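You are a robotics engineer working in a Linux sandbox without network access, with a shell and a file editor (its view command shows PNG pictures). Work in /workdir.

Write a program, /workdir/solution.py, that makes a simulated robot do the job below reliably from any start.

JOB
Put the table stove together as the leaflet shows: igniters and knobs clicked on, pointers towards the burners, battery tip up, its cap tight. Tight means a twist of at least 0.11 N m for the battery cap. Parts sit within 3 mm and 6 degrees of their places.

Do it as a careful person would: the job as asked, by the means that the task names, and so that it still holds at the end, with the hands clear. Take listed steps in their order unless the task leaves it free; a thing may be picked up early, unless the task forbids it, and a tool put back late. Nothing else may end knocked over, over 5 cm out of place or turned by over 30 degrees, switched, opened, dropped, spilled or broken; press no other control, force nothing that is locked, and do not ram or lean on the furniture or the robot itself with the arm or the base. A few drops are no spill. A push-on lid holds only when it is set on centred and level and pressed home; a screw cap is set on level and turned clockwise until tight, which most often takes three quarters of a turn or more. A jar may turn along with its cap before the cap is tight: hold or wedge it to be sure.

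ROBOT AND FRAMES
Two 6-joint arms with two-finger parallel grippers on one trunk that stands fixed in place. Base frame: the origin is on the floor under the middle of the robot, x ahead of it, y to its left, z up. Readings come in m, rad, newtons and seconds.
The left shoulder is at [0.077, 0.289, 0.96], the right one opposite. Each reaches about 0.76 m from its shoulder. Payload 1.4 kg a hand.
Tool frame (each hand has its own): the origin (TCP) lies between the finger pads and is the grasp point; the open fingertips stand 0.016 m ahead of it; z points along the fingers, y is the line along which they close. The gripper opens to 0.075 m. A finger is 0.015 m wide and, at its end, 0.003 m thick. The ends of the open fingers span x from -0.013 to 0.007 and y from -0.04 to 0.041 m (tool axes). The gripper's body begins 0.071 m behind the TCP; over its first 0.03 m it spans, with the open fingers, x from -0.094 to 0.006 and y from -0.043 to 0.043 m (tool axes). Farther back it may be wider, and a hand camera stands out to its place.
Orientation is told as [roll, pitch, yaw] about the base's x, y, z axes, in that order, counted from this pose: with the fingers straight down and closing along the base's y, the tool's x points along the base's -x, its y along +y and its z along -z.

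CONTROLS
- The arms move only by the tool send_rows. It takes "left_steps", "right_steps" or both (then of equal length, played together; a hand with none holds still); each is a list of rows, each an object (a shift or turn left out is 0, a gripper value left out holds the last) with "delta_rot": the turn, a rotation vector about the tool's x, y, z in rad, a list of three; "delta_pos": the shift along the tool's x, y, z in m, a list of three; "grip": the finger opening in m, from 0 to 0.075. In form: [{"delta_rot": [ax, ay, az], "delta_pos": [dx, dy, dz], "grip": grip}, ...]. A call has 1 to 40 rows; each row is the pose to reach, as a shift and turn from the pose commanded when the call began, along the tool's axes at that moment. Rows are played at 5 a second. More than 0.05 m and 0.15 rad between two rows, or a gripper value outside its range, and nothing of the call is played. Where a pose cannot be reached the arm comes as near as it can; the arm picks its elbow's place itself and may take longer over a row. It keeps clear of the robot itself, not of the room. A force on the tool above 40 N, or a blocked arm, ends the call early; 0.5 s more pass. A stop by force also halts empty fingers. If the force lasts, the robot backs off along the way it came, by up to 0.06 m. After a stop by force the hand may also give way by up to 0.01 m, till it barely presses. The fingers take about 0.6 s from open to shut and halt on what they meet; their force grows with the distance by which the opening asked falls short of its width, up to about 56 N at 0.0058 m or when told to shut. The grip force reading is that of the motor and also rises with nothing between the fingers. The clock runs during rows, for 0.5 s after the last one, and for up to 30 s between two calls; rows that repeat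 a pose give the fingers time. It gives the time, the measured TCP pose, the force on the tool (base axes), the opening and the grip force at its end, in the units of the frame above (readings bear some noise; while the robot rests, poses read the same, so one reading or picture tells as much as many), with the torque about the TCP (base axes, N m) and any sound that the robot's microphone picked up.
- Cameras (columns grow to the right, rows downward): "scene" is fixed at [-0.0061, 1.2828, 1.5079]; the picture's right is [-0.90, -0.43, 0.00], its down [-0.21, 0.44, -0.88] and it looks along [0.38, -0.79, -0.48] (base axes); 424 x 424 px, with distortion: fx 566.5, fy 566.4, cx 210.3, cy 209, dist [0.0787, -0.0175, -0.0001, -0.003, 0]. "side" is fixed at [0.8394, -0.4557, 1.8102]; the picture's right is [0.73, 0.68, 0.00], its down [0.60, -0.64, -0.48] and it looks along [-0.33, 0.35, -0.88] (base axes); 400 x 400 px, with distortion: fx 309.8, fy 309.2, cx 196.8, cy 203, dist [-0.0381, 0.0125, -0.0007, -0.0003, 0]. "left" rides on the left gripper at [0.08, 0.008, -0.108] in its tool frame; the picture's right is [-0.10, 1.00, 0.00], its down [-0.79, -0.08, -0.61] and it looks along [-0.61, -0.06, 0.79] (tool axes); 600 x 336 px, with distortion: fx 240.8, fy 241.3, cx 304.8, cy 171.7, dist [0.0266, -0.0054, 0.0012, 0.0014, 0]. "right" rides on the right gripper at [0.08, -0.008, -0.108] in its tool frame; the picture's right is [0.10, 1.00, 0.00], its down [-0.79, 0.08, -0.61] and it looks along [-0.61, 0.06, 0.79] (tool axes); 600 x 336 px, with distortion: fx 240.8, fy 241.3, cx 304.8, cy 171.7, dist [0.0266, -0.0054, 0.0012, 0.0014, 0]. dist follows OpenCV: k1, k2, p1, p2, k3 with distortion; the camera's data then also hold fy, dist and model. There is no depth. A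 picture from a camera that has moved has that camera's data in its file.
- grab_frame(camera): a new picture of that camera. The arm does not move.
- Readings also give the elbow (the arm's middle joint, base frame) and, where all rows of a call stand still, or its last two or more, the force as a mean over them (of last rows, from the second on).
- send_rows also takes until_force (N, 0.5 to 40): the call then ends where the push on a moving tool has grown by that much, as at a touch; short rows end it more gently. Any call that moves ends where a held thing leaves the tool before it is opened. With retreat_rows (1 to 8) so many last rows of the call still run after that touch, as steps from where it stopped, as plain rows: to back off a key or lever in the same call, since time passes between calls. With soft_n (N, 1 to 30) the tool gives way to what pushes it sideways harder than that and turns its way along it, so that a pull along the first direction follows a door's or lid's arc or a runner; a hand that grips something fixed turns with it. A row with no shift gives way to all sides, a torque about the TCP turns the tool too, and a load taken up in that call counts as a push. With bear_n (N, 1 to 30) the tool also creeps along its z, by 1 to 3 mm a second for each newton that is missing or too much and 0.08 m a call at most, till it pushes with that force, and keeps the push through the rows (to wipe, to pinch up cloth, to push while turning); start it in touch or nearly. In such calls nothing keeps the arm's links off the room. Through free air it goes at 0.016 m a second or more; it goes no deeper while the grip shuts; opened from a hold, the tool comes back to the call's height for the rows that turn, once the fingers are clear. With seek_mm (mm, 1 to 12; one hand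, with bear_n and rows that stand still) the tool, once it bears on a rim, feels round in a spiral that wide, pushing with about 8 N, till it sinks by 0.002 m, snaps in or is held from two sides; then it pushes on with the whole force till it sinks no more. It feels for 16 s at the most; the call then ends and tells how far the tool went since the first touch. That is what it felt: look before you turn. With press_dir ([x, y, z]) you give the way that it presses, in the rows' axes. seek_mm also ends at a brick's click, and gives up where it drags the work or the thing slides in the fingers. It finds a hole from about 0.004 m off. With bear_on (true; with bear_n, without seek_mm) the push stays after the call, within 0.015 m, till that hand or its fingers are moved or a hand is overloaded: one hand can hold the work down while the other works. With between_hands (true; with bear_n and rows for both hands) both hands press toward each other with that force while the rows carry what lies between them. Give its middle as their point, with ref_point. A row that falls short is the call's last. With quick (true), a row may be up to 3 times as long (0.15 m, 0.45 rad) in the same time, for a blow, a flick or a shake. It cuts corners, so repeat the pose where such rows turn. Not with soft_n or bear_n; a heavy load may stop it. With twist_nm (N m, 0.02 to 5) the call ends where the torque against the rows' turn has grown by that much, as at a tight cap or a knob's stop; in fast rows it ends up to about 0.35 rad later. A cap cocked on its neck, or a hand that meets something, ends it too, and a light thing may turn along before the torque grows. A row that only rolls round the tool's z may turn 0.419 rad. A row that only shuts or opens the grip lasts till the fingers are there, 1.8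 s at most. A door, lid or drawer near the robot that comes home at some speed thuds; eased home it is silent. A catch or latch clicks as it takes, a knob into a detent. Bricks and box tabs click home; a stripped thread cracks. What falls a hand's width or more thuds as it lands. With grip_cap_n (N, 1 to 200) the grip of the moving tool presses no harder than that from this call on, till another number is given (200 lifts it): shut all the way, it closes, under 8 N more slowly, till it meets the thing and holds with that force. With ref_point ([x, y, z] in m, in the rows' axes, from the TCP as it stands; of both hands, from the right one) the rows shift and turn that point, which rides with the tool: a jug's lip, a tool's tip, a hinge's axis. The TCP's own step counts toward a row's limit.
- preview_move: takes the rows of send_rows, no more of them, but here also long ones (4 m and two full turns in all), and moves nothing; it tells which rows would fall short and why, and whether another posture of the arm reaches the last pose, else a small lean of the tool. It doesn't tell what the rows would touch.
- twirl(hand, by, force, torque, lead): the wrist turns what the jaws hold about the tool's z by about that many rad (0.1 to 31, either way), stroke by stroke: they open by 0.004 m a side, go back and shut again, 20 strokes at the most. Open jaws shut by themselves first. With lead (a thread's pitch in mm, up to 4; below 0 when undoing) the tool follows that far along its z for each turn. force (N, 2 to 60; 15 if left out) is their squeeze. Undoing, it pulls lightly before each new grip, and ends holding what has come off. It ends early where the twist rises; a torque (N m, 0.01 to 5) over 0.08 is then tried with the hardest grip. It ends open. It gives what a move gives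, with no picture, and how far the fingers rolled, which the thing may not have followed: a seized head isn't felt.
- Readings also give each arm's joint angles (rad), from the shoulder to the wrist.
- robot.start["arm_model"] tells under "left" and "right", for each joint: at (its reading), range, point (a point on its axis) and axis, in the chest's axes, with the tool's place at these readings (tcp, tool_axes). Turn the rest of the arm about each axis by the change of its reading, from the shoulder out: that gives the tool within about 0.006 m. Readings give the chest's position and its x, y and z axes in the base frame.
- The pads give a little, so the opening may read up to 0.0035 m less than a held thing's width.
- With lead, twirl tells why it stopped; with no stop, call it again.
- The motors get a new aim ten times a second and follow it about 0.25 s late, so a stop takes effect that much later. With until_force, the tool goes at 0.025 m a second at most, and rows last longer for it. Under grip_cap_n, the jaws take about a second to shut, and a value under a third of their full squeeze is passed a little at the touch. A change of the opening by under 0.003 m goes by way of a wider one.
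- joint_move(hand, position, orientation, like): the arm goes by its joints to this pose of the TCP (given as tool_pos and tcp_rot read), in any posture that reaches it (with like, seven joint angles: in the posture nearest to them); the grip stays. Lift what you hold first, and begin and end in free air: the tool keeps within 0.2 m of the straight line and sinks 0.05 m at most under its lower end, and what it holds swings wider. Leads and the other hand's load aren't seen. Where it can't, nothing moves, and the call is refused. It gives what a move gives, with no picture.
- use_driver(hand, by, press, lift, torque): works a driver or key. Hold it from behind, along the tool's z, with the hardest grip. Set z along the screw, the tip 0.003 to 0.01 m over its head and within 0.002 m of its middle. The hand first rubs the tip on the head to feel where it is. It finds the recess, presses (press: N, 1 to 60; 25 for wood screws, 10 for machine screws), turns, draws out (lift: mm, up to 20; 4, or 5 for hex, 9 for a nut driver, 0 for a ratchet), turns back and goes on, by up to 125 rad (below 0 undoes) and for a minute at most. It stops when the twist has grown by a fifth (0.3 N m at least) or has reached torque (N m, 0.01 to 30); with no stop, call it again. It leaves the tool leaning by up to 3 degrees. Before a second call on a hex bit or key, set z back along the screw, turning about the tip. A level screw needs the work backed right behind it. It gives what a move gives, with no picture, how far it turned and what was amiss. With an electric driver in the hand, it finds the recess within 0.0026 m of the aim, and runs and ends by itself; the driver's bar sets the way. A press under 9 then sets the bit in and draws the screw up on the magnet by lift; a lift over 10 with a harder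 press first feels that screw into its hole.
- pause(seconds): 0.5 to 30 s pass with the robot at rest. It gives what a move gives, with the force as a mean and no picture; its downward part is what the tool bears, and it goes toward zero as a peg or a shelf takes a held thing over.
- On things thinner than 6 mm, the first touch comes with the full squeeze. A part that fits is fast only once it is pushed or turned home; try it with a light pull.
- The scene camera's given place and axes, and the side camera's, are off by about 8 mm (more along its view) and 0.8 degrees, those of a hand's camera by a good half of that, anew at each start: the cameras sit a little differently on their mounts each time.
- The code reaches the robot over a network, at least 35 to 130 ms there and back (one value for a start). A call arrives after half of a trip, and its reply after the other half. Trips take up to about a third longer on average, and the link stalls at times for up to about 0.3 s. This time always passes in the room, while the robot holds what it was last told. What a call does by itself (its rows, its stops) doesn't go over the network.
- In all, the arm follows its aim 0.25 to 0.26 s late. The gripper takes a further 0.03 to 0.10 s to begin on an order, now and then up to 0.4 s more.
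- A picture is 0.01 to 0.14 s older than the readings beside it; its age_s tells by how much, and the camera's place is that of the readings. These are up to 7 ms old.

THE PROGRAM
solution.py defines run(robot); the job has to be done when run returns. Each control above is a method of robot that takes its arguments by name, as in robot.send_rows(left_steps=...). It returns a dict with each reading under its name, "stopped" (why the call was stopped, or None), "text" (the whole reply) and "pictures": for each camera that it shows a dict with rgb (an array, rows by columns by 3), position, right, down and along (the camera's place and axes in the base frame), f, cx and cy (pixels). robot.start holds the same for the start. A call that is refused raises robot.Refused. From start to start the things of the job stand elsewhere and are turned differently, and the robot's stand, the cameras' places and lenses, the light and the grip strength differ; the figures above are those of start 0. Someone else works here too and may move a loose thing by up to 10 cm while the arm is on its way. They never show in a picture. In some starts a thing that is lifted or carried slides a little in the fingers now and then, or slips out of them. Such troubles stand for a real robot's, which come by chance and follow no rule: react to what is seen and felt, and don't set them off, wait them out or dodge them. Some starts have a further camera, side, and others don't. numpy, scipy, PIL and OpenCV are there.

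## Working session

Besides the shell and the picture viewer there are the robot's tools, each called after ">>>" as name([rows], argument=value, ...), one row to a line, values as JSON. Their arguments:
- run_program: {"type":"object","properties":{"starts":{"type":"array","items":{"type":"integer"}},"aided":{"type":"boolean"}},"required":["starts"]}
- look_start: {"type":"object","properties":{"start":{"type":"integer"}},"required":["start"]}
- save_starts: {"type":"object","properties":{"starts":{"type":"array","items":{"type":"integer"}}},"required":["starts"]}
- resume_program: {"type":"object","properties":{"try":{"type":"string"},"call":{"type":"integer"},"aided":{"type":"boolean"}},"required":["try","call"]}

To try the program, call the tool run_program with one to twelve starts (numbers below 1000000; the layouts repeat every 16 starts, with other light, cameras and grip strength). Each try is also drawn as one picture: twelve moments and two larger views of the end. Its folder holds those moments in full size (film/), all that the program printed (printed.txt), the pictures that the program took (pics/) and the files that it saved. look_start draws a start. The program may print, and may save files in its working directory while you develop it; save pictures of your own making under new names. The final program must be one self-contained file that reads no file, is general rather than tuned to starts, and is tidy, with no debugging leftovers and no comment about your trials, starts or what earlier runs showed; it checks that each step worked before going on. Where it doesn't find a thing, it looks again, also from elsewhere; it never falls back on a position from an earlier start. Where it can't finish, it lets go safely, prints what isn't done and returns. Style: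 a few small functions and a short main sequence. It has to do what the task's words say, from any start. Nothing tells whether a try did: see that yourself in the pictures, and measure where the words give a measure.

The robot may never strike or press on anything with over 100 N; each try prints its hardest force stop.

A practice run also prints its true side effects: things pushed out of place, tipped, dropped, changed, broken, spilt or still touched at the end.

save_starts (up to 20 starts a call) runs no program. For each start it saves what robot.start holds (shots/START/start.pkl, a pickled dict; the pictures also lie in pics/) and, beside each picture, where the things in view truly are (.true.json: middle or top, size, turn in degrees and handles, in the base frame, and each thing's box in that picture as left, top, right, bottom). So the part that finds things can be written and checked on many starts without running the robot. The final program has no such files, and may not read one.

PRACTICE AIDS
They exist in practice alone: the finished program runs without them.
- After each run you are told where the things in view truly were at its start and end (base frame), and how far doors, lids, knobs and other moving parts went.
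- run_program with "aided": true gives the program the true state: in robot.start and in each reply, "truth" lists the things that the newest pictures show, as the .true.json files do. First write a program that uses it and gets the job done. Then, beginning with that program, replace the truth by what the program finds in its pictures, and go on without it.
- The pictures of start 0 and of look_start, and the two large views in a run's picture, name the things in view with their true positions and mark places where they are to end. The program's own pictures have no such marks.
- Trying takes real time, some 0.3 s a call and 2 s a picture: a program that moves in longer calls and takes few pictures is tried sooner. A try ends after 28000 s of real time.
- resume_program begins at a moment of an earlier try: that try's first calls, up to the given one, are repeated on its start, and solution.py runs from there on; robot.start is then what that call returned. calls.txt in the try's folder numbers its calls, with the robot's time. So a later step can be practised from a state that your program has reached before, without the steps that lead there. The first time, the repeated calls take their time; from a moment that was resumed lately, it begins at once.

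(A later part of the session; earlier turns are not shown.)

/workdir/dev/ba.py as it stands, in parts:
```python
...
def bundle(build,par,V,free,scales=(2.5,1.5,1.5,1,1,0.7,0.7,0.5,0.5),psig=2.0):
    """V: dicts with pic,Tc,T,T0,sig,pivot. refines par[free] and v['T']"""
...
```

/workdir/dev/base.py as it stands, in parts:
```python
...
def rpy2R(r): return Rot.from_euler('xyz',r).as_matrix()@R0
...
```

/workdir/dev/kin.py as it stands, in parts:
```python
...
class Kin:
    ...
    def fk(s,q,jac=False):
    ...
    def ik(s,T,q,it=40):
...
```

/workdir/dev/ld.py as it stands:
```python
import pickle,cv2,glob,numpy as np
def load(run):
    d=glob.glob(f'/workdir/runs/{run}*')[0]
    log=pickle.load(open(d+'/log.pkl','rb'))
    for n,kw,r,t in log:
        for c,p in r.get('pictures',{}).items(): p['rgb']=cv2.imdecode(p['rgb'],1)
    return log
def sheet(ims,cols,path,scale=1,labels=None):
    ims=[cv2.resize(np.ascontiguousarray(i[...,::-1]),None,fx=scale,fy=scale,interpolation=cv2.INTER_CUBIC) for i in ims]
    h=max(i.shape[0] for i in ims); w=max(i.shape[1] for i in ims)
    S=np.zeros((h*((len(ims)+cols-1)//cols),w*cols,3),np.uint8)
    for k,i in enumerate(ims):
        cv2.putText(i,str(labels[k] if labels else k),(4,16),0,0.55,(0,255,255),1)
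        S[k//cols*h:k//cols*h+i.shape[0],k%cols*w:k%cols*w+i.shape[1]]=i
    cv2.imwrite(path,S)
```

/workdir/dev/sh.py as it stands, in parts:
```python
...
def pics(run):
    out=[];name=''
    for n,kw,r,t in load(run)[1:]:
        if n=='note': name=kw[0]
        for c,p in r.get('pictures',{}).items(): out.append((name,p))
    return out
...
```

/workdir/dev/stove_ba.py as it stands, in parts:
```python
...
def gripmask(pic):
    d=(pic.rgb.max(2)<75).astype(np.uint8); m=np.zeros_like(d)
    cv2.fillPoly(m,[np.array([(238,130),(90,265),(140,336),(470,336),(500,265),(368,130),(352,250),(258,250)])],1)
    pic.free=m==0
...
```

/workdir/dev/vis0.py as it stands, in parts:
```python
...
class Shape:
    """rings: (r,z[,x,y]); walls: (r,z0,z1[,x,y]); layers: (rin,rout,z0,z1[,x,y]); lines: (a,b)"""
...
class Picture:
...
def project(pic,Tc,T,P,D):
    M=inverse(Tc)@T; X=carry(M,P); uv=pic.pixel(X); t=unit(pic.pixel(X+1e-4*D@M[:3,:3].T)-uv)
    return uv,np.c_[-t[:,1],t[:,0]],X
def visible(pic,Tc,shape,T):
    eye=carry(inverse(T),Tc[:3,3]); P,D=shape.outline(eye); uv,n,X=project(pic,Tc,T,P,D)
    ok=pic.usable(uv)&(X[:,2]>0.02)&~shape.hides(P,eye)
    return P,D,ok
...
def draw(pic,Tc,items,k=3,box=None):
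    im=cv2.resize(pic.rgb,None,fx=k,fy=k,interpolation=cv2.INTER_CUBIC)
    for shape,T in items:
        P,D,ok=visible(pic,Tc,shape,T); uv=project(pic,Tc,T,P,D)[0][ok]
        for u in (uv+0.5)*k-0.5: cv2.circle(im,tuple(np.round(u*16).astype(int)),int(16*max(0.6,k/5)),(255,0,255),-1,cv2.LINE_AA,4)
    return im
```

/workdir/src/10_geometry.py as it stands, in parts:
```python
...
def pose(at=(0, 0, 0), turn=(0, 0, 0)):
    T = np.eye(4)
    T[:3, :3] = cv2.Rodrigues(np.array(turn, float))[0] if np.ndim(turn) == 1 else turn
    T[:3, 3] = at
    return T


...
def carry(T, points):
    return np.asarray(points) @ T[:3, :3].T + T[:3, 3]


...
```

View /workdir/v/a.png

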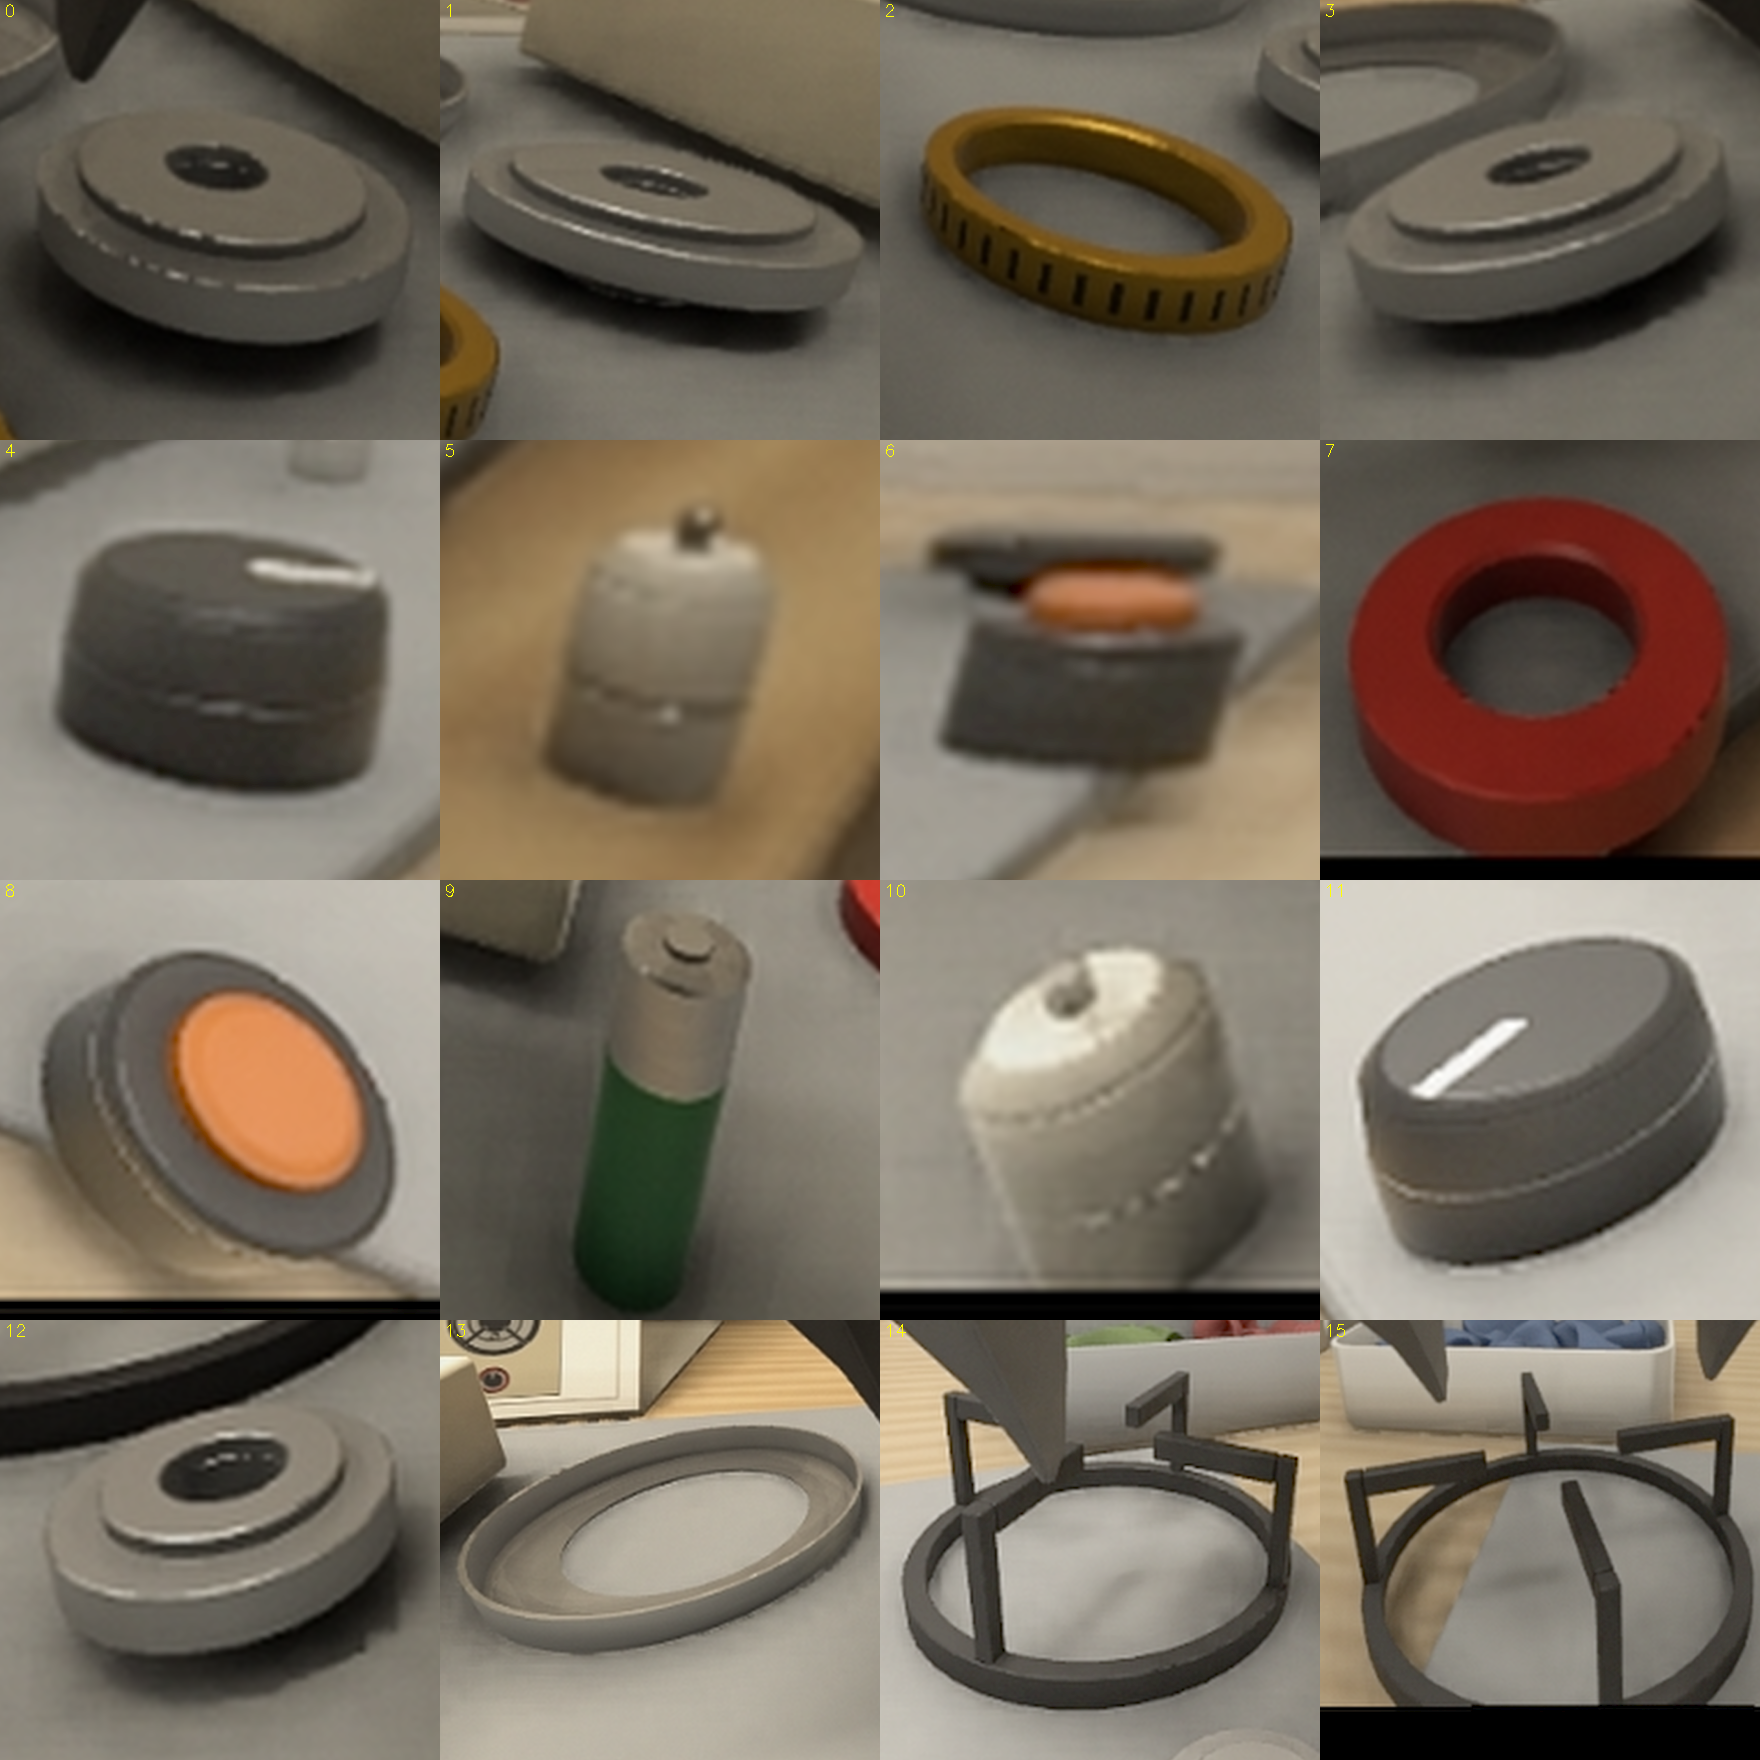

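```bash
cd /workdir; cat > dev/a2.py <<'E'
import sys; sys.path.insert(0,'/workdir/dev')
from ld import *; from base import *; from kin import *
np.set_printoptions(linewidth=200,suppress=True,precision=3)
for run in ('003_start0','003_start2','003_start15','005_start8','005_start5'):
    log=load(run); st=log[0][2]
    if run=='003_start0':
        for s in ('left','right'):
            m=st['arm_model'][s]; print({k:np.array(v).tolist() for k,v in m.items()})
    for s in ('left','right'):
        k=Kin(st,s); T=np.eye(4); T[:3,3]=st[s+'_tool_pos']; T[:3,:3]=rpy2R(st[s+'_tcp_rot']); E=[];U=[]
        for n,kw,r,t in log:
            if n!='send_rows' or s+'_steps' not in kw: continue
            row=kw[s+'_steps'][-1]; D=np.eye(4); D[:3,3]=row.get('delta_pos',[0,0,0]); D[:3,:3]=Rot.from_rotvec(row.get('delta_rot',[0,0,0])).as_matrix(); T=T@D
            M=np.eye(4); M[:3,3]=r[s+'_tool_pos']; M[:3,:3]=rpy2R(r[s+'_tcp_rot'])
            q=k.ik(M,np.array(r[s+'_joint angles'])[k.use])[0]; qc,ok=k.ik(T,q); J=k.fk(q,True)[1]
            if ok and abs(qc-q).max()<0.06: E.append(qc-q); U.append(J.T@np.r_[r[s+'_ft_force'],r[s+'_moment']])
        if len(E)<8: continue
        E=np.array(E);U=np.array(U); c=np.array([np.polyfit(E[:,j],U[:,j],1) for j in range(6)])
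        print(run,s,len(E),'K',c[:,0].round(1),'b',c[:,1],'res',(U-E*c[:,0]-c[:,1]).std(0),'|e|',np.percentile(abs(E),75,axis=0)*1e3)
E
python dev/a2.py
```

```text
{'at': [0.56304, 0.30718, 0.0, 1.42192, 1.40918, 1.57464, 0.54734], 'range': [[-2.58309, 3.01942], [-1.53589, 2.05949], [0.0, 0.0], [0.03491, 3.05433], [-1.53589, 1.53589], [0.03491, 3.10669], [-2.05949, 2.05949]], 'point': [[0.06, 0.3, -0.0409], [0.0769, 0.2893, 0.0], [0.0769, 0.2893, 0.0], [0.1444, 0.2467, 0.2516], [0.357, 0.1125, 0.2723], [0.3906, 0.0913, 0.1984], [0.3574, 0.1124, 0.163]], 'axis': [[0.0, 0.0, -1.0], [0.5338, 0.8456, 0.0], [0.0, 0.0, 0.0], [0.5338, 0.8456, 0.0], [0.5338, 0.8456, 0.0], [0.8456, -0.5338, 0.0034], [-0.0049, -0.0014, 1.0]], 'slides': [False, False, False, False, False, False, False], 'tcp': [0.314, 0.1133, 0.0318], 'tool_axes': [[-0.9999, 0.0157, -0.0049], [0.0157, 0.9999, 0.0015], [0.0049, 0.0014, -1.0]]}
{'at': [-0.68173, 0.08814, 0.0, 1.60169, 1.46259, 1.58773, -0.66933], 'range': [[-2.58309, 3.01942], [-1.53589, 2.05949], [0.0, 0.0], [0.03491, 3.05433], [-1.53589, 1.53589], [0.03491, 3.10669], [-2.05949, 2.05949]], 'point': [[0.06, -0.3, -0.0409], [0.0755, -0.3126, 0.0], [0.0755, -0.3126, 0.0], [0.0936, -0.3272, 0.263], [0.288, -0.485, 0.2934], [0.3181, -0.5094, 0.219], [0.2867, -0.4847, 0.1842]], 'axis': [[0.0, 0.0, 1.0], [0.6301, 0.7765, 0.0], [0.0, 0.0, 0.0], [0.6301, 0.7765, 0.0], [0.6301, 0.7765, 0.0], [-0.7765, 0.63, 0.0109], [-0.0191, -0.0062, -0.9998]], 'slides': [False, False, False, False, False, False, False], 'tcp': [0.2402, -0.485, 0.054], 'tool_axes': [[-0.9997, 0.0123, 0.019], [0.0122, 0.9999, -0.0065], [-0.0191, -0.0062, -0.9998]]}
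003_start0 left 37 K [-32.9  21.4 -94.8  55.8   3.   -4.9] b [-0.014 -0.028  0.009 -0.085 -0.028 -0.003] res [0.182 0.506 0.667 0.788 0.11  0.054] |e| [ 7.971 25.083 18.573 14.789 15.462 17.525]
003_start0 right 37 K [-38.4  25.7 -96.   30.8   2.5  -5.4] b [-0.03   0.053 -0.124  0.096 -0.015 -0.008] res [0.186 0.373 0.598 1.044 0.153 0.051] |e| [ 9.982 22.917 21.714 19.459 18.397 16.731]
003_start2 left 37 K [-29.2  12.8 -93.8  59.5   3.4  -5.6] b [-0.075  0.037 -0.212  0.205  0.008 -0.015] res [0.201 0.599 0.578 0.623 0.1   0.04 ] |e| [ 7.063 23.11  20.982 18.133 14.501 14.604]
003_start2 right 37 K [-22.8  16.5 -91.1  58.    1.1  -5.5] b [-0.068  0.207  0.033  0.322  0.008 -0.004] res [0.192 0.716 0.646 0.7   0.111 0.047] |e| [ 7.984 23.272 21.65  18.15  18.794 16.25 ]
003_start15 left 37 K [-27.2  22.5 -98.   45.1   2.4  -4.7] b [ 0.021 -0.069 -0.208  0.13   0.011  0.019] res [0.254 0.503 0.59  0.764 0.116 0.054] |e| [ 8.361 22.228 17.481 20.752 17.512 13.936]
003_start15 right 37 K [-40.1  14.8 -96.9  45.9   6.2  -7.1] b [-0.037 -0.019 -0.083  0.002 -0.021 -0.016] res [0.179 0.583 0.529 0.915 0.129 0.052] |e| [ 9.87  25.568 21.035 20.276 14.349 13.774]
005_start8 left 37 K [-46.4  14.3 -71.8  44.7   0.2 -10.2] b [0.095 0.861 0.029 0.226 0.011 0.071] res [0.358 0.645 0.949 1.15  0.122 0.18 ] |e| [ 7.423 30.397 26.536 23.998 13.006 16.003]
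005_start8 right 39 K [-41.1  12.8 -86.4  42.2  -1.6  -5.1] b [-0.071  0.711 -0.224  0.304 -0.016 -0.026] res [0.272 0.797 0.969 1.223 0.119 0.102] |e| [ 6.054 25.665 27.311 22.369 14.615 16.59 ]
005_start5 left 19 K [-37.1  23.1 -80.4  51.9   0.2  -6.9] b [-0.111  0.713 -0.604 -0.444  0.017 -0.063] res [0.374 0.659 0.614 1.337 0.151 0.138] |e| [ 5.722 34.029 37.806 35.182 17.075 13.447]
005_start5 right 26 K [-40.2   7.1 -64.3  20.   -4.2  -5.6] b [-0.03   0.377 -2.059 -0.823  0.008  0.049] res [0.292 0.911 1.477 1.325 0.144 0.135] |e| [ 7.299 29.838 46.166 48.656 12.437 15.317]
```

```bash
cd /workdir; cat > dev/a2.py <<'E'
import sys; sys.path.insert(0,'/workdir/dev')
from ld import *; from base import *; from kin import *
np.set_printoptions(linewidth=200,suppress=True,precision=2)
for run in ('003_start0','003_start2','005_start8'):
    log=load(run); st=log[0][2]
    for s in ('left','right'):
        k=Kin(st,s); T=np.eye(4); T[:3,3]=st[s+'_tool_pos']; T[:3,:3]=rpy2R(st[s+'_tcp_rot']); E=[];W=[];Js=[]
        for n,kw,r,t in log:
            if n!='send_rows' or s+'_steps' not in kw: continue
            row=kw[s+'_steps'][-1]; D=np.eye(4); D[:3,3]=row.get('delta_pos',[0,0,0]); D[:3,:3]=Rot.from_rotvec(row.get('delta_rot',[0,0,0])).as_matrix(); T=T@D
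            M=np.eye(4); M[:3,3]=r[s+'_tool_pos']; M[:3,:3]=rpy2R(r[s+'_tcp_rot'])
            q=k.ik(M,np.array(r[s+'_joint angles'])[k.use])[0]; qc,ok=k.ik(T,q); J=k.fk(q,True)[1]
            if ok and abs(qc-q).max()<0.06: E.append(qc-q); W.append(np.r_[r[s+'_ft_force'],r[s+'_moment']]); Js.append(J)
        E=np.array(E);W=np.array(W)
        for name,f,sl in (('F full',lambda J:np.linalg.inv(J.T)[:3],slice(0,3)),('F pos',lambda J:np.linalg.pinv(J[:3].T),slice(0,3)),('M full',lambda J:np.linalg.inv(J.T)[3:],slice(3,6)),('M rot',lambda J:np.linalg.pinv(J[3:].T),slice(3,6))):
            A=np.vstack([f(J)*e for J,e in zip(Js,E)]); y=W[:,sl].ravel(); c=np.linalg.lstsq(A,y,rcond=None)[0]
            print(run,s,name,c,'res',(y-A@c).std().round(3),'of',y.std().round(3))
E
python dev/a2.py
```

```text
003_start0 left F full [-27.44 -39.63 -25.54 -11.38 -16.32  -2.42] res 0.784 of 2.881
003_start0 left F pos [ -35.66  -17.79 -151.81   -1.3    16.68  -16.24] res 1.353 of 2.881
003_start0 left M full [ 9.21 -0.84  1.39 -3.68 -2.92 -3.49] res 0.027 of 0.061
003_start0 left M rot [  6.3   -2.04  -5.16 -15.04  -3.62  -5.5 ] res 0.029 of 0.061
003_start0 right F full [-36.   -37.9  -27.1   -6.38  -4.56  -2.83] res 0.728 of 2.932
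003_start0 right F pos [ -45.87  -12.17 -151.23    8.82    7.32  -17.26] res 1.177 of 2.932
003_start0 right M full [ 3.06 -1.27  1.01 -2.74 -2.85 -3.27] res 0.029 of 0.063
003_start0 right M rot [  0.88  -3.51  -3.87 -11.05  -4.28  -6.6 ] res 0.027 of 0.063
003_start2 left F full [-16.64 -34.06 -33.75  -1.73 -21.26  -4.51] res 0.871 of 2.822
003_start2 left F pos [ -16.9   -18.   -141.8    10.22   23.39  -42.31] res 1.21 of 2.822
003_start2 left M full [ 3.49  0.21  0.31 -3.16 -2.72 -3.42] res 0.023 of 0.053
003_start2 left M rot [  2.01   0.58  -1.13 -12.73  -3.81  -6.31] res 0.022 of 0.053
003_start2 right F full [-16.52 -32.87 -34.71  -2.56  -4.61  -7.15] res 0.824 of 2.896
003_start2 right F pos [ -21.85  -23.77 -147.65   -8.31   -0.02  -87.52] res 1.291 of 2.896
003_start2 right M full [ 1.63  0.35  0.05 -2.81 -2.14 -4.11] res 0.024 of 0.061
003_start2 right M rot [  3.35   0.92  -0.08 -11.14  -4.23  -6.87] res 0.026 of 0.061
005_start8 left F full [-30.94 -17.42  -7.9   -1.53  -7.09  -1.84] res 2.456 of 3.858
005_start8 left F pos [ -46.01  -30.44 -130.67   -7.9    -1.09  -61.96] res 2.072 of 3.858
005_start8 left M full [-0.37  0.32  0.61 -1.62 -2.89 -3.99] res 0.035 of 0.065
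005_start8 left M rot [-2.27  0.23 -3.28 -9.99 -6.16 -8.77] res 0.033 of 0.065
005_start8 right F full [-37.31 -29.47 -16.65  -6.7  -24.38   3.51] res 1.796 of 3.57
005_start8 right F pos [ -51.79  -32.82 -139.6    -8.93   19.18   50.61] res 2.136 of 3.57
005_start8 right M full [ 1.18 -0.31  0.6  -2.1  -3.44 -2.94] res 0.036 of 0.066
005_start8 right M rot [  2.12  -1.02  -2.71 -10.58  -5.24  -6.58] res 0.032 of 0.066
```

```bash
cd /workdir; cat > dev/a2.py <<'E'
import sys; sys.path.insert(0,'/workdir/dev')
from ld import *; from base import *; from kin import *
np.set_printoptions(linewidth=200,suppress=True,precision=2)
for run,s in (('003_start0','left'),('005_start8','right')):
    log=load(run); st=log[0][2]
    k=Kin(st,s); T=np.eye(4); T[:3,3]=st[s+'_tool_pos']; T[:3,:3]=rpy2R(st[s+'_tcp_rot']); q0=k.ik(T,k.q0)[0]; c0=q0
    f=lambda v:' '.join('%5.0f'%x for x in v*1e3)
    for n,kw,r,t in log:
        if n!='send_rows' or s+'_steps' not in kw: continue
        row=kw[s+'_steps'][-1]; D=np.eye(4); D[:3,3]=row.get('delta_pos',[0,0,0]); D[:3,:3]=Rot.from_rotvec(row.get('delta_rot',[0,0,0])).as_matrix(); T=T@D
        M=np.eye(4); M[:3,3]=r[s+'_tool_pos']; M[:3,:3]=rpy2R(r[s+'_tcp_rot'])
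        q=k.ik(M,np.array(r[s+'_joint angles'])[k.use])[0]; qc,ok=k.ik(T,q)
        print('%2d'%len(kw[s+'_steps']),'dq',f(q-q0),'| e',f(qc-q),'| q',q[1:4]); q0=q; c0=qc
E
python dev/a2.py
```

```text
 7 dq  -562   -70   308  -525    10  -516 | e    -1     2    18   -29   -14   -31 | q [0.24 1.73 0.88]
 1 dq    -2     0     0   -15    -7   -18 | e     1     2    18   -13    -7   -12 | q [0.24 1.73 0.87]
 2 dq   -93    70    -6    19   -82    41 | e    -4    15   -20    20   -24    22 | q [0.31 1.72 0.89]
 2 dq    68   -35    75   -52    28   -48 | e     3   -26    10   -23    21   -22 | q [0.27 1.8  0.84]
 2 dq   -24    -1   -83   -61     8    65 | e    -8    21   -21   -10     4    26 | q [0.27 1.71 0.78]
 2 dq    73    -7    -1    75   -22  -118 | e     2   -32   -18    32   -14   -37 | q [0.27 1.71 0.85]
 2 dq     1    -6     5    -6    29    44 | e     4   -23    16   -14    18    26 | q [0.26 1.72 0.84]
 1 dq    -6   -13     5    -2    22    -1 | e    -5   -28    15    -1    20   -17 | q [0.25 1.72 0.84]
 1 dq   -32     0    32     2     3     1 | e    -3     3    18    -1     4    13 | q [0.25 1.76 0.84]
 1 dq    31    -2     4    12    -6    -2 | e     6    -3     6    12   -13     8 | q [0.25 1.76 0.86]
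 1 dq     8     2   -31     3     2     7 | e     4    11   -12     5     2    12 | q [0.25 1.73 0.86]
 1 dq   -16     1    -3     1     1    -1 | e    -8    -0    19     3     8    -7 | q [0.25 1.73 0.86]
 1 dq     0     0     0    -0     1     2 | e    -2     1    20    -4     7     3 | q [0.25 1.73 0.86]
 1 dq     0    -2     4    -1    -2    -2 | e     0     2    13    -6     7     4 | q [0.25 1.73 0.86]
 1 dq    -1     1     4    -0     1    -0 | e    -3    -5    15     5    12    -2 | q [0.25 1.74 0.86]
 1 dq    -1    -1     1     0    -0    -1 | e   -10   -14    15    -1     3    -7 | q [0.25 1.74 0.86]
 1 dq    -2     2    -3     2     1     4 | e    -9    -2    16     0     0     3 | q [0.25 1.73 0.86]
 1 dq     5    -0    -0     0     6    -1 | e     1     2     3     3    13    10 | q [0.25 1.73 0.86]
 1 dq     2     0    -0     0     8     7 | e     9    12    -7    13    15    12 | q [0.25 1.73 0.86]
 1 dq    16     3    -0     9    13     7 | e     3    19   -17    14    12    16 | q [0.25 1.73 0.87]
 1 dq     9    12    -7    10     8    13 | e     4    17   -20    14    13    12 | q [0.26 1.73 0.88]
 1 dq     6     7    -9    11     6     6 | e     8    21   -21    13    17    17 | q [0.27 1.72 0.89]
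 1 dq    14    11    -9     8    15    16 | e     4    19   -21    15    12    11 | q [0.28 1.71 0.9 ]
 1 dq     6     7    -4     5     5     6 | e     8    23   -27    20    17    15 | q [0.29 1.7  0.91]
 1 dq    11    11   -15    16     9     5 | e     7    22   -22    14    19    20 | q [0.3  1.69 0.92]
 1 dq    -1     1    -1     0     4     3 | e    -2    12   -12     3     5     7 | q [0.3  1.69 0.92]
 1 dq    -6    -0    -1     1    -1    -1 | e    -6     2    -1    -7    -4    -3 | q [0.3  1.69 0.92]
 1 dq   -10    -1     3    -8    -3    -1 | e    -6    -7     6   -10   -11   -12 | q [0.3  1.69 0.92]
 1 dq    -7     0    -1    -3    -9    -4 | e    -9   -17    17   -17   -12   -18 | q [0.3  1.69 0.91]
 1 dq   -15    -2    16   -13   -11   -11 | e    -4   -25    11   -14   -12   -17 | q [0.29 1.7  0.9 ]
 1 dq    -5    -6     5    -9    -5    -7 | e    -9   -29    16   -15   -16   -20 | q [0.29 1.71 0.89]
 1 dq   -11    -4     4    -6   -12   -13 | e    -8   -35    22   -19   -14   -17 | q [0.29 1.71 0.89]
 1 dq    -8   -20    18   -14    -7    -4 | e   -10   -25    13   -15   -17   -23 | q [0.26 1.73 0.87]
 1 dq   -12    -9    10   -10   -12   -16 | e    -8   -26    13   -14   -15   -17 | q [0.26 1.74 0.86]
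 1 dq   -10   -10     9    -9   -10   -12 | e    -8   -26    14   -15   -15   -15 | q [0.25 1.75 0.85]
 1 dq   -12    -9     7    -7   -10   -11 | e    -5   -26    17   -18   -15   -14 | q [0.24 1.76 0.84]
 1 dq    -8   -11    15   -14   -11   -11 | e    -7   -25    12   -14   -14   -13 | q [0.23 1.77 0.83]
10 dq -1311  -243   493  -230     2 -1253 | e    -0    15   -29    -7   -17   -42 | q [0.01 1.87 1.28]
 1 dq    -3     5   -67    32    -8   -35 | e     3     9   -20    21    -9    -7 | q [0.01 1.8  1.32]
16 dq  1281   812  -818  -258     8   641 | e     1    22   -24    14    16     8 | q [0.82 0.99 1.06]
 1 dq    -0     6   -69    51     1     1 | e     1    19   -21    25    14     7 | q [0.83 0.92 1.11]
 6 dq  -204   -61   192   141  -133   -97 | e    -0   -29     9    15   -15   -17 | q [0.77 1.11 1.25]
 1 dq    -2    -1   -12    48    -1    -4 | e     2   -29   -36    26   -13   -13 | q [0.77 1.1  1.3 ]
 5 dq    83  -326   399  -209   137   201 | e     3   -15    14   -14    10    15 | q [0.44 1.5  1.09]
 1 dq    -1     1   -11    26     0     2 | e     4   -21   -26    17    10    14 | q [0.44 1.49 1.11]
 7 dq    24   159   -27  -445    33  -229 | e     5    20   -22   -19    10   -20 | q [0.6  1.46 0.67]
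 4 dq    -3     2   -52    13    -2   -10 | e    -2    24   -16     8     8   -19 | q [0.6  1.41 0.68]
 4 dq     1     6     1    -2     0    -1 | e     1    23     0   -12    10   -14 | q [0.61 1.41 0.68]
 1 dq     0     1   -19    23     0    -0 | e     1     9   -20    18    10   -14 | q [0.61 1.39 0.7 ]
 5 dq   -57    -0    12   148  -105   -97 | e    -2   -12    17     6   -13   -14 | q [0.61 1.4  0.85]
 1 dq    -0     0    -6    43    -1    -0 | e    -1   -23   -20    17   -12   -14 | q [0.61 1.4  0.89]
 7 dq   363   -34   -27   136   315   809 | e     4    18   -15     8    16    19 | q [0.58 1.37 1.03]
 1 dq     0    -1   -50    41     1     2 | e     3    12   -13    23    14    17 | q [0.58 1.32 1.07]
 8 dq  -342   301  -350    30   -17  -171 | e    -1    36   -42    19   -10   -16 | q [0.88 0.97 1.1 ]
 1 dq    -0     6   -64    47    -0    -2 | e    -1    30   -37    31    -9   -14 | q [0.88 0.9  1.15]
10 dq   124    24     4   -13  -312  -658 | e     6    24   -18     9   -15   -16 | q [0.91 0.91 1.13]
 4 dq    10    18  -103    77    -1     0 | e     7    35   -31    17   -12    -6 | q [0.92 0.81 1.21]
 4 dq   -13    -9    76   -52    -2   -17 | e    -8    18    -8    -2   -15   -16 | q [0.92 0.88 1.16]
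 1 dq    -1     7   -32    33    -1    -1 | e    -7    15   -42    28   -15   -15 | q [0.92 0.85 1.19]
 7 dq   134  -161   400  -445   267   456 | e     5   -33    17   -17    20    13 | q [0.76 1.25 0.75]
 1 dq    -1    -9    -4    19     1     1 | e     6   -34   -21    17    20    13 | q [0.75 1.25 0.77]
 7 dq  -154    -1   -99   287  -323  -486 | e    -6    11   -36    23   -14   -19 | q [0.75 1.15 1.05]
 1 dq    -0     4   -66    53    -4    -6 | e    -6     4   -25    28    -9   -13 | q [0.76 1.08 1.11]
 5 dq    43  -236   484  -297   137   167 | e     4   -21    10   -11     9    11 | q [0.52 1.56 0.81]
 1 dq    -1    -6    -3    21    -0    -1 | e     4   -29   -28    22     9    12 | q [0.51 1.56 0.83]
 7 dq   -47   -58   182  -153   170   322 | e    -5   -25    13   -16    13    14 | q [0.45 1.74 0.68]
 1 dq     0   -16    -2    21     0     3 | e    -5   -28   -20    18    12    11 | q [0.44 1.74 0.7 ]
 7 dq    -7   160  -274    75  -242  -309 | e   -11    24   -28    20   -13   -21 | q [0.6  1.47 0.78]
 1 dq    -2     1   -38    42    -1    -2 | e    -9     9   -28    30   -12   -19 | q [0.6  1.43 0.82]
 6 dq   211    43    -5  -214   286   412 | e     1    14   -15   -13    17    15 | q [0.64 1.42 0.6 ]
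 1 dq     0     0   -38    12     1     2 | e     1    -0   -15    27    15    13 | q [0.64 1.39 0.62]
 7 dq  -150    18  -305   726  -172  -284 | e   -10    10   -13     7   -11   -16 | q [0.66 1.08 1.34]
 1 dq    -1     5   -77    52    -1    -2 | e    -9    13    -9    20   -10   -15 | q [0.67 1.   1.39]
 7 dq   -36  -402   826  -588    86   342 | e    -9   -26    19   -19    13    13 | q [0.27 1.83 0.81]
 1 dq    -1   -27   -57    69     1     2 | e    -8   -24   -15    28    12    11 | q [0.24 1.77 0.88]
10 dq -1244  -234    96   380  -137  -953 | e    -4    19   -27    21     2   -41 | q [0.   1.87 1.25]
```

```bash
cd /workdir; cat > dev/parts_ba.py <<'E'
import sys,json; sys.path.insert(0,'/workdir/dev')
from ld import *; from ba import *; from stove_ba import gripmask; from sh import pics
np.set_printoptions(linewidth=200,suppress=True,precision=2)
O=lambda p:type('o',(),p)
def spill(p):
    g=O(p); return Shape([(g.r,g.h),(g.r,0),(g.ri,g.h),(g.ri,g.f),(g.rh,g.f)],[(g.r,0,g.h)],[(g.ri,g.r,0,g.h),(g.rh,g.r,0,g.f)])
def base(p):
    g=O(p); return Shape([(g.r,g.z0),(g.r,g.z1),(g.rs,g.z1),(g.rs,g.h),(g.rh,g.h)],[(g.r,g.z0,g.z1)],[(0,g.r,g.z0,g.z1),(0,g.rs,g.z0,g.h)])
def ring(p):
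    g=O(p); return Shape([(g.r,0),(g.r,g.h),(g.ri,g.h),(g.ri,0)],[(g.r,0,g.h)],[(g.ri,g.r,0,g.h)])
def cap(p):
    g=O(p); return Shape([(g.r,g.z0),(g.r1,g.z1)],[(g.r,g.z0,g.z1)],[(0,g.r,g.z0,g.z1),(0,g.r*.6,g.z0,13)])
def pan(p):
    g=O(p); L=[]
    for a in range(4):
        R=pose(turn=UP*a*np.pi/2)[:3,:3]
        for s in (-1,1):
            L+=[(R@[g.rp,s*g.w,g.hr],R@[g.rp,s*g.w,g.h]),(R@[g.rq,s*g.w,g.hr],R@[g.rq,s*g.w,g.za]),(R@[g.ra,s*g.wa,g.h],R@[g.rq,s*g.wa,g.h]),(R@[g.ra,s*g.wa,g.za],R@[g.rq,s*g.wa,g.za])]
        L+=[(R@[g.ra,-g.wa,g.h],R@[g.ra,g.wa,g.h])]
    return Shape([(g.r,0),(g.r,g.hr),(g.ri,g.hr),(g.ri,0)],[(g.r,0,g.hr)],[(g.ri,g.r,0,g.hr)],L)
def knob(p):
    g=O(p); return Shape([(g.r,0),(g.r,g.z1),(g.rt,g.h)],[(g.r,0,g.z1)],[(0,g.r,0,g.z1),(0,g.rt,0,g.h)])
def bcap(p):
    g=O(p); return Shape([(g.r,0),(g.r,g.z1),(g.rt,g.z1),(g.rt,g.h)],[(g.r,0,g.z1)],[(0,g.r,0,g.z1),(0,g.rt,0,g.h)])
def bat(p):
    g=O(p); return Shape([(g.r,0),(g.r,g.z1),(g.r,g.h)],[(g.r,0,g.h)],[(0,g.r,0,g.h)])
PS={n:[Picture(p) for _,p in pics('004_start%d'%n)] for n in (15,31,47)}
for L in PS.values():
    for p in L: gripmask(p)
# (run,index,u,v) of the part's middle
M={'Lspill':(spill,dict(r=66,h=13,ri=64,f=2,rh=45),['r'],[(15,0,397,180),(15,1,408,120),(15,2,308,222),(15,3,305,155),(15,7,505,145),(15,8,315,15),(15,9,310,5),(15,5,182,170),(15,6,492,220)]),
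'Sspill':(spill,dict(r=58,h=13,ri=56,f=2,rh=38),['r'],[(31,0,532,95),(31,2,428,165),(31,3,472,98),(31,10,228,130),(47,0,62,68),(31,11,495,45)]),
'Lbase':(base,dict(r=29,z0=10,z1=19,rs=22,h=22,rh=7.5),['r','h'],[(15,0,311,100),(15,1,305,45),(15,3,210,110),(15,4,110,178),(15,5,62,135),(15,7,435,128)]),
'Sbase':(base,dict(r=22,z0=10,z1=19,rs=15,h=22,rh=7.5),['r','h'],[(31,0,290,80),(31,1,295,12),(31,3,187,55),(31,5,420,95)]),
'Lflame':(ring,dict(r=29,h=12,ri=23),['r'],[(15,2,315,93),(15,3,312,35),(15,4,192,155),(15,5,155,103),(15,6,505,105),(47,2,488,219),(47,8,555,142)]),
'Sflame':(ring,dict(r=22,h=12,ri=16),['r'],[(31,2,295,78),(31,4,452,83),(31,8,92,130),(31,0,378,15)]),
'Lcap':(cap,dict(r=30,r1=29.5,z0=5,z1=10),['r','z0'],[(15,4,318,100),(15,5,318,35),(47,2,572,228)]),
'Scap':(cap,dict(r=23,r1=22.5,z0=5,z1=10),['r','z0'],[(31,4,281,80),(31,5,282,8)]),
'collar':(ring,dict(r=22,h=9,ri=12.5),['r'],[(15,6,305,100),(15,7,298,42),(31,2,440,32),(31,9,185,88),(31,10,222,50),(31,6,528,198),(47,2,543,122)]),
'Lpan':(pan,dict(r=73.5,ri=67,hr=10,rp=73.5,rq=67,w=3,wa=2.5,h=56,za=48,ra=25),['r'],[(15,10,310,35),(15,11,318,62),(15,3,515,130),(15,5,330,178)]),
'Span':(pan,dict(r=65.5,ri=59,hr=10,rp=65.5,rq=59,w=3,wa=2.5,h=56,za=48,ra=20),['r'],[(31,11,283,105),(31,1,350,112),(31,3,263,135),(31,0,335,172)]),
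'knob':(knob,dict(r=17,z1=19,rt=15,h=22),['r'],[(31,6,430,126),(31,7,487,72),(31,8,484,165),(31,9,558,105),(15,7,161,154),(47,0,518,30),(15,9,401,108),(15,8,389,106)]),
'ign':(knob,dict(r=6,z1=19,rt=4.5,h=21.5),['r'],[(15,7,73,150),(31,6,431,25),(31,8,467,100),(31,9,410,97),(31,10,530,20),(31,6,310,80)]),
'bcap':(bcap,dict(r=16,z1=14,rt=10,h=17),[],[(31,8,158,32),(15,6,45,293),(15,7,57,210)]),
'bat':(bat,dict(r=7,z1=35,h=49),['r'],[(31,9,247,52),(31,8,260,118),(15,6,93,292),(15,7,102,210)])}
def init(pic,sh,u,v,h,pan):
    p=pic.p; d=pic.T[:3,:3]@[(u-p['cx'])/p['f'],(v-p['cy'])/p['fy'],1]; c=pic.T[:3,3]; X=c+d*(0.75+h/2-c[2])/d[2]; best=None; rng=np.random.default_rng(0)
    for i in range(60 if pan else 30):
        Xi=c+(X-c)*(1+0.1*rng.normal())+rng.normal(size=3)*0.002; T=pose(Xi,np.r_[rng.normal(size=2)*0.05,rng.uniform(0,1.57)*pan])@pose([0,0,-h/2])
        T,q,n,_=fit(pic,pic.T,sh,T,np.r_[[0.01]*3,0.1,0.1,0.3 if pan else 1e-3],Xi,(5,3,2,1.5,1,0.7))
        if n>15 and (best is None or q>best[1]): best=(T,q,Xi)
    return best
ims=[]
for name in sys.argv[1:] or M:
    build,par,fixed,obs=M[name]; sh=build(par); V=[]; h=par.get('h',14)*MM
    for r,i,u,v in obs:
        pic=PS[r][i]; T,q,X=init(pic,sh,u,v,h,'pan' in name); V.append(dict(pic=pic,Tc=pic.T,T=T,sig=np.r_[[0.01]*3,0.05,0.05,0.3],pivot=carry(T,[0,0,h/2]),uv=(u,v)))
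    print(name); par=bundle(build,par,V,[k for k in par if k not in fixed],scales=(1.5,1.5,1,1,.7,.7,.5,.5,.5)); sh=build(par); print(np.array([v['q'] for v in V]))
    v=V[min(1,len(V)-1)]; im=draw(v['pic'],v['Tc'],[(sh,v['T'])],5); P,D,ok=visible(v['pic'],v['Tc'],sh,v['T']); uv=project(v['pic'],v['Tc'],v['T'],P,D)[0]*5; c=(uv.max(0)+uv.min(0))/2; hh=(uv.max(0)-uv.min(0)).max()*0.6
    ims.append(cv2.resize(cv2.getRectSubPix(im,(int(2*hh),int(2*hh)),tuple(c)),(360,360),interpolation=cv2.INTER_AREA)[::-1,::-1])
sheet(ims,5,'v/a.png')
E
time python dev/parts_ba.py
```

```text
Lspill
{'h': 12.86, 'ri': 65.99, 'f': 0.11, 'rh': 44.97}
q 0.733
contour support/offset {0: (0.76, 0.12), 1: (0.67, -0.2), 2: (0.76, 0.12), 3: (0.68, -0.18), 4: (0.7, -0.02), 5: (0.42, 0.23), 6: (0.46, 0.01)}
[0.6  0.67 0.72 0.76 0.66 0.79 0.8  0.83 0.77]
Sspill
{'h': 12.48, 'ri': 57.98, 'f': 0.38, 'rh': 38.05}
q 0.586
contour support/offset {0: (0.68, 0.1), 1: (0.52, -0.15), 2: (0.68, 0.11), 3: (0.56, -0.15), 4: (0.56, -0.03), 5: (0.52, 0.05), 6: (0.69, -0.12)}
[0.66 0.78 0.45 0.74 0.48 0.41]
Lbase
{'z0': 9.77, 'z1': 18.64, 'rs': 22.25, 'rh': 7.93}
q 0.734
contour support/offset {0: (0.72, 0.05), 1: (0.77, -0.04), 2: (0.68, -0.21), 3: (0.72, 0.08), 4: (0.83, -0.06), 5: (0.74, -0.11), 6: (0.73, 0.05)}
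[0.78 0.7  0.72 0.73 0.73 0.73]
Sbase
{'z0': 10.01, 'z1': 18.61, 'rs': 15.16, 'rh': 8.09}
q 0.775
contour support/offset {0: (0.7, 0.03), 1: (0.77, -0.01), 2: (0.72, -0.14), 3: (0.74, 0.05), 4: (0.83, -0.04), 5: (0.74, 0.16), 6: (0.76, 0.18)}
[0.84 0.85 0.69 0.72]
Lflame
{'h': 11.43, 'ri': 23.78}
q 0.822
contour support/offset {0: (0.83, -0.01), 1: (0.82, -0.01), 2: (0.73, 0.02), 3: (0.75, -0.06), 4: (0.79, -0.16), 5: (0.76, 0.02)}
[0.8  0.71 0.85 0.8  0.83 0.89 0.88]
Sflame
{'h': 11.74, 'ri': 17.06}
q 0.837
contour support/offset {0: (0.78, -0.07), 1: (0.84, 0.04), 2: (0.79, 0.03), 3: (0.71, -0.13), 4: (0.81, -0.04), 5: (0.79, -0.09)}
[0.87 0.85 0.77 0.86]
Lcap
{'r1': 29.95, 'z1': 10.73}
q 0.79
contour support/offset {0: (0.62, 0.03), 1: (0.77, -0.0), 2: (0.84, 0.06), 3: (0.86, -0.09)}
[0.7  0.85 0.82]
Scap
{'r1': 22.97, 'z1': 5.12}
q 0.972
contour support/offset {0: (0.86, 0.01), 1: (0.86, 0.0), 2: (0.85, 0.24), 3: (0.86, 0.14)}
[0.96 0.98]
collar
{'h': 7.72, 'ri': 12.15}
q 0.877
contour support/offset {0: (0.81, 0.06), 1: (0.82, -0.01), 2: (0.81, -0.09), 3: (0.76, 0.14), 4: (0.83, 0.08), 5: (0.84, 0.06)}
[0.83 0.79 0.88 0.94 0.85 0.94 0.92]
Lpan
{'ri': 68.66, 'hr': 9.81, 'rp': 73.21, 'rq': 67.46, 'w': 2.42, 'wa': 2.05, 'h': 54.28, 'za': 46.83, 'ra': 25.37}
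q 0.331
contour support/offset {0: (0.16, -0.11), 1: (0.44, -0.1), 2: (0.42, 0.09), 3: (0.33, 0.05), 4: (0.38, 0.06), 5: (0.31, 0.3), 6: (0.27, 0.1), 7: (0.27, -0.02), 8: (0.23, 0.0), 9: (0.37, -0.02), 10: (0.3, 0.09), 11: (0.31, -0.03), 12: (0.23, -0.21), 13: (0.12, -0.13), 14: (0.36, -0.31), 15: (0.43, -0.09), 16: (0.23, -0.06), 17: (0.19, -0.32), 18: (0.14, 0.2), 19: (0.27, 0.29), 20: (0.22, 0.19), 21: (0.27, 0.14), 22: (0.03, 0.2), 23: (0.02, 0.28), 24: (0.32, -0.33), 25: (0.29, -0.04), 26: (0.07, -0.42), 27: (0.05, -0.87), 28: (0.64, -0.03), 29: (0.32, 0.14), 30: (0.08, 0.43), 31: (0.41, -0.23), 32: (0.56, -0.1), 33: (0.6, -0.13), 34: (0.27, 0.05), 35: (0.73, 0.05), 36: (0.52, -0.03), 37: (0.46, 0.21), 38: (0.37, 0.09), 39: (0.0, 1.95), 40: (0.0, 0.0), 41: (0.53, 0.11)}
[0.22 0.26 0.32 0.53]
Span
{'ri': 59.16, 'hr': 6.07, 'rp': 65.4, 'rq': 59.6, 'w': 2.62, 'wa': 2.94, 'h': 54.16, 'za': 46.46, 'ra': 20.59}
q 0.385
contour support/offset {0: (0.38, -0.05), 1: (0.49, 0.04), 2: (0.43, -0.09), 3: (0.32, 0.15), 4: (0.34, 0.34), 5: (0.47, -0.03), 6: (0.32, 0.19), 7: (0.27, 0.25), 8: (0.38, 0.29), 9: (0.5, -0.25), 10: (0.5, -0.25), 11: (0.12, -0.41), 12: (0.24, 0.31), 13: (0.29, 0.07), 14: (0.44, 0.13), 15: (0.46, -0.02), 16: (0.33, 0.04), 17: (0.43, -0.01), 18: (0.44, -0.03), 19: (0.68, 0.13), 20: (0.48, -0.02), 21: (0.26, 0.32), 22: (0.44, 0.24), 23: (0.47, 0.2), 24: (0.48, 0.23), 25: (0.39, 0.14), 26: (0.52, 0.04), 27: (0.44, -0.3), 28: (0.64, 0.09), 29: (0.51, -0.04), 30: (0.41, -0.07), 31: (0.28, 0.43), 32: (0.15, -0.01), 33: (0.58, -0.23), 34: (0.41, -0.23), 35: (0.23, -0.56), 36: (0.28, 0.36), 37: (0.34, -0.26), 38: (0.3, 0.26), 39: (0.32, -0.18), 40: (0.66, -0.19), 41: (0.71, -0.08)}
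[0.33 0.32 0.45 0.44]
knob
{'z1': 20.2, 'rt': 15.04, 'h': 22.76}
q 0.639
contour support/offset {0: (0.74, 0.07), 1: (0.45, -0.27), 2: (0.65, 0.03), 3: (0.82, -0.18), 4: (0.8, 0.15)}
[0.73 0.62 0.69 0.61 0.64 0.67 0.55 0.6 ]
ign
{'z1': 20.21, 'rt': 4.43, 'h': 22.37}
q 0.697
contour support/offset {0: (0.77, -0.0), 1: (0.55, -0.08), 2: (0.76, 0.02), 3: (0.73, -0.02), 4: (0.74, 0.04)}
[0.69 0.66 0.77 0.71 0.71 0.63]
bcap
{'r': 13.58, 'z1': 16.26, 'rt': 8.43, 'h': 18.08}
q 0.604
contour support/offset {0: (0.6, 0.18), 1: (0.67, -0.03), 2: (0.51, -0.45), 3: (0.68, 0.2), 4: (0.72, 0.02), 5: (0.61, 0.07)}
[0.68 0.51 0.62]
bat
{'z1': 35.18, 'h': 50.04}
q 0.755
contour support/offset {0: (0.82, -0.01), 1: (0.61, 0.12), 2: (0.7, 0.04), 3: (0.66, 0.12), 4: (0.84, -0.05)}
[0.78 0.69 0.79 0.75]
real	0m35.240s
user	0m35.181s
sys	0m0.300s
```

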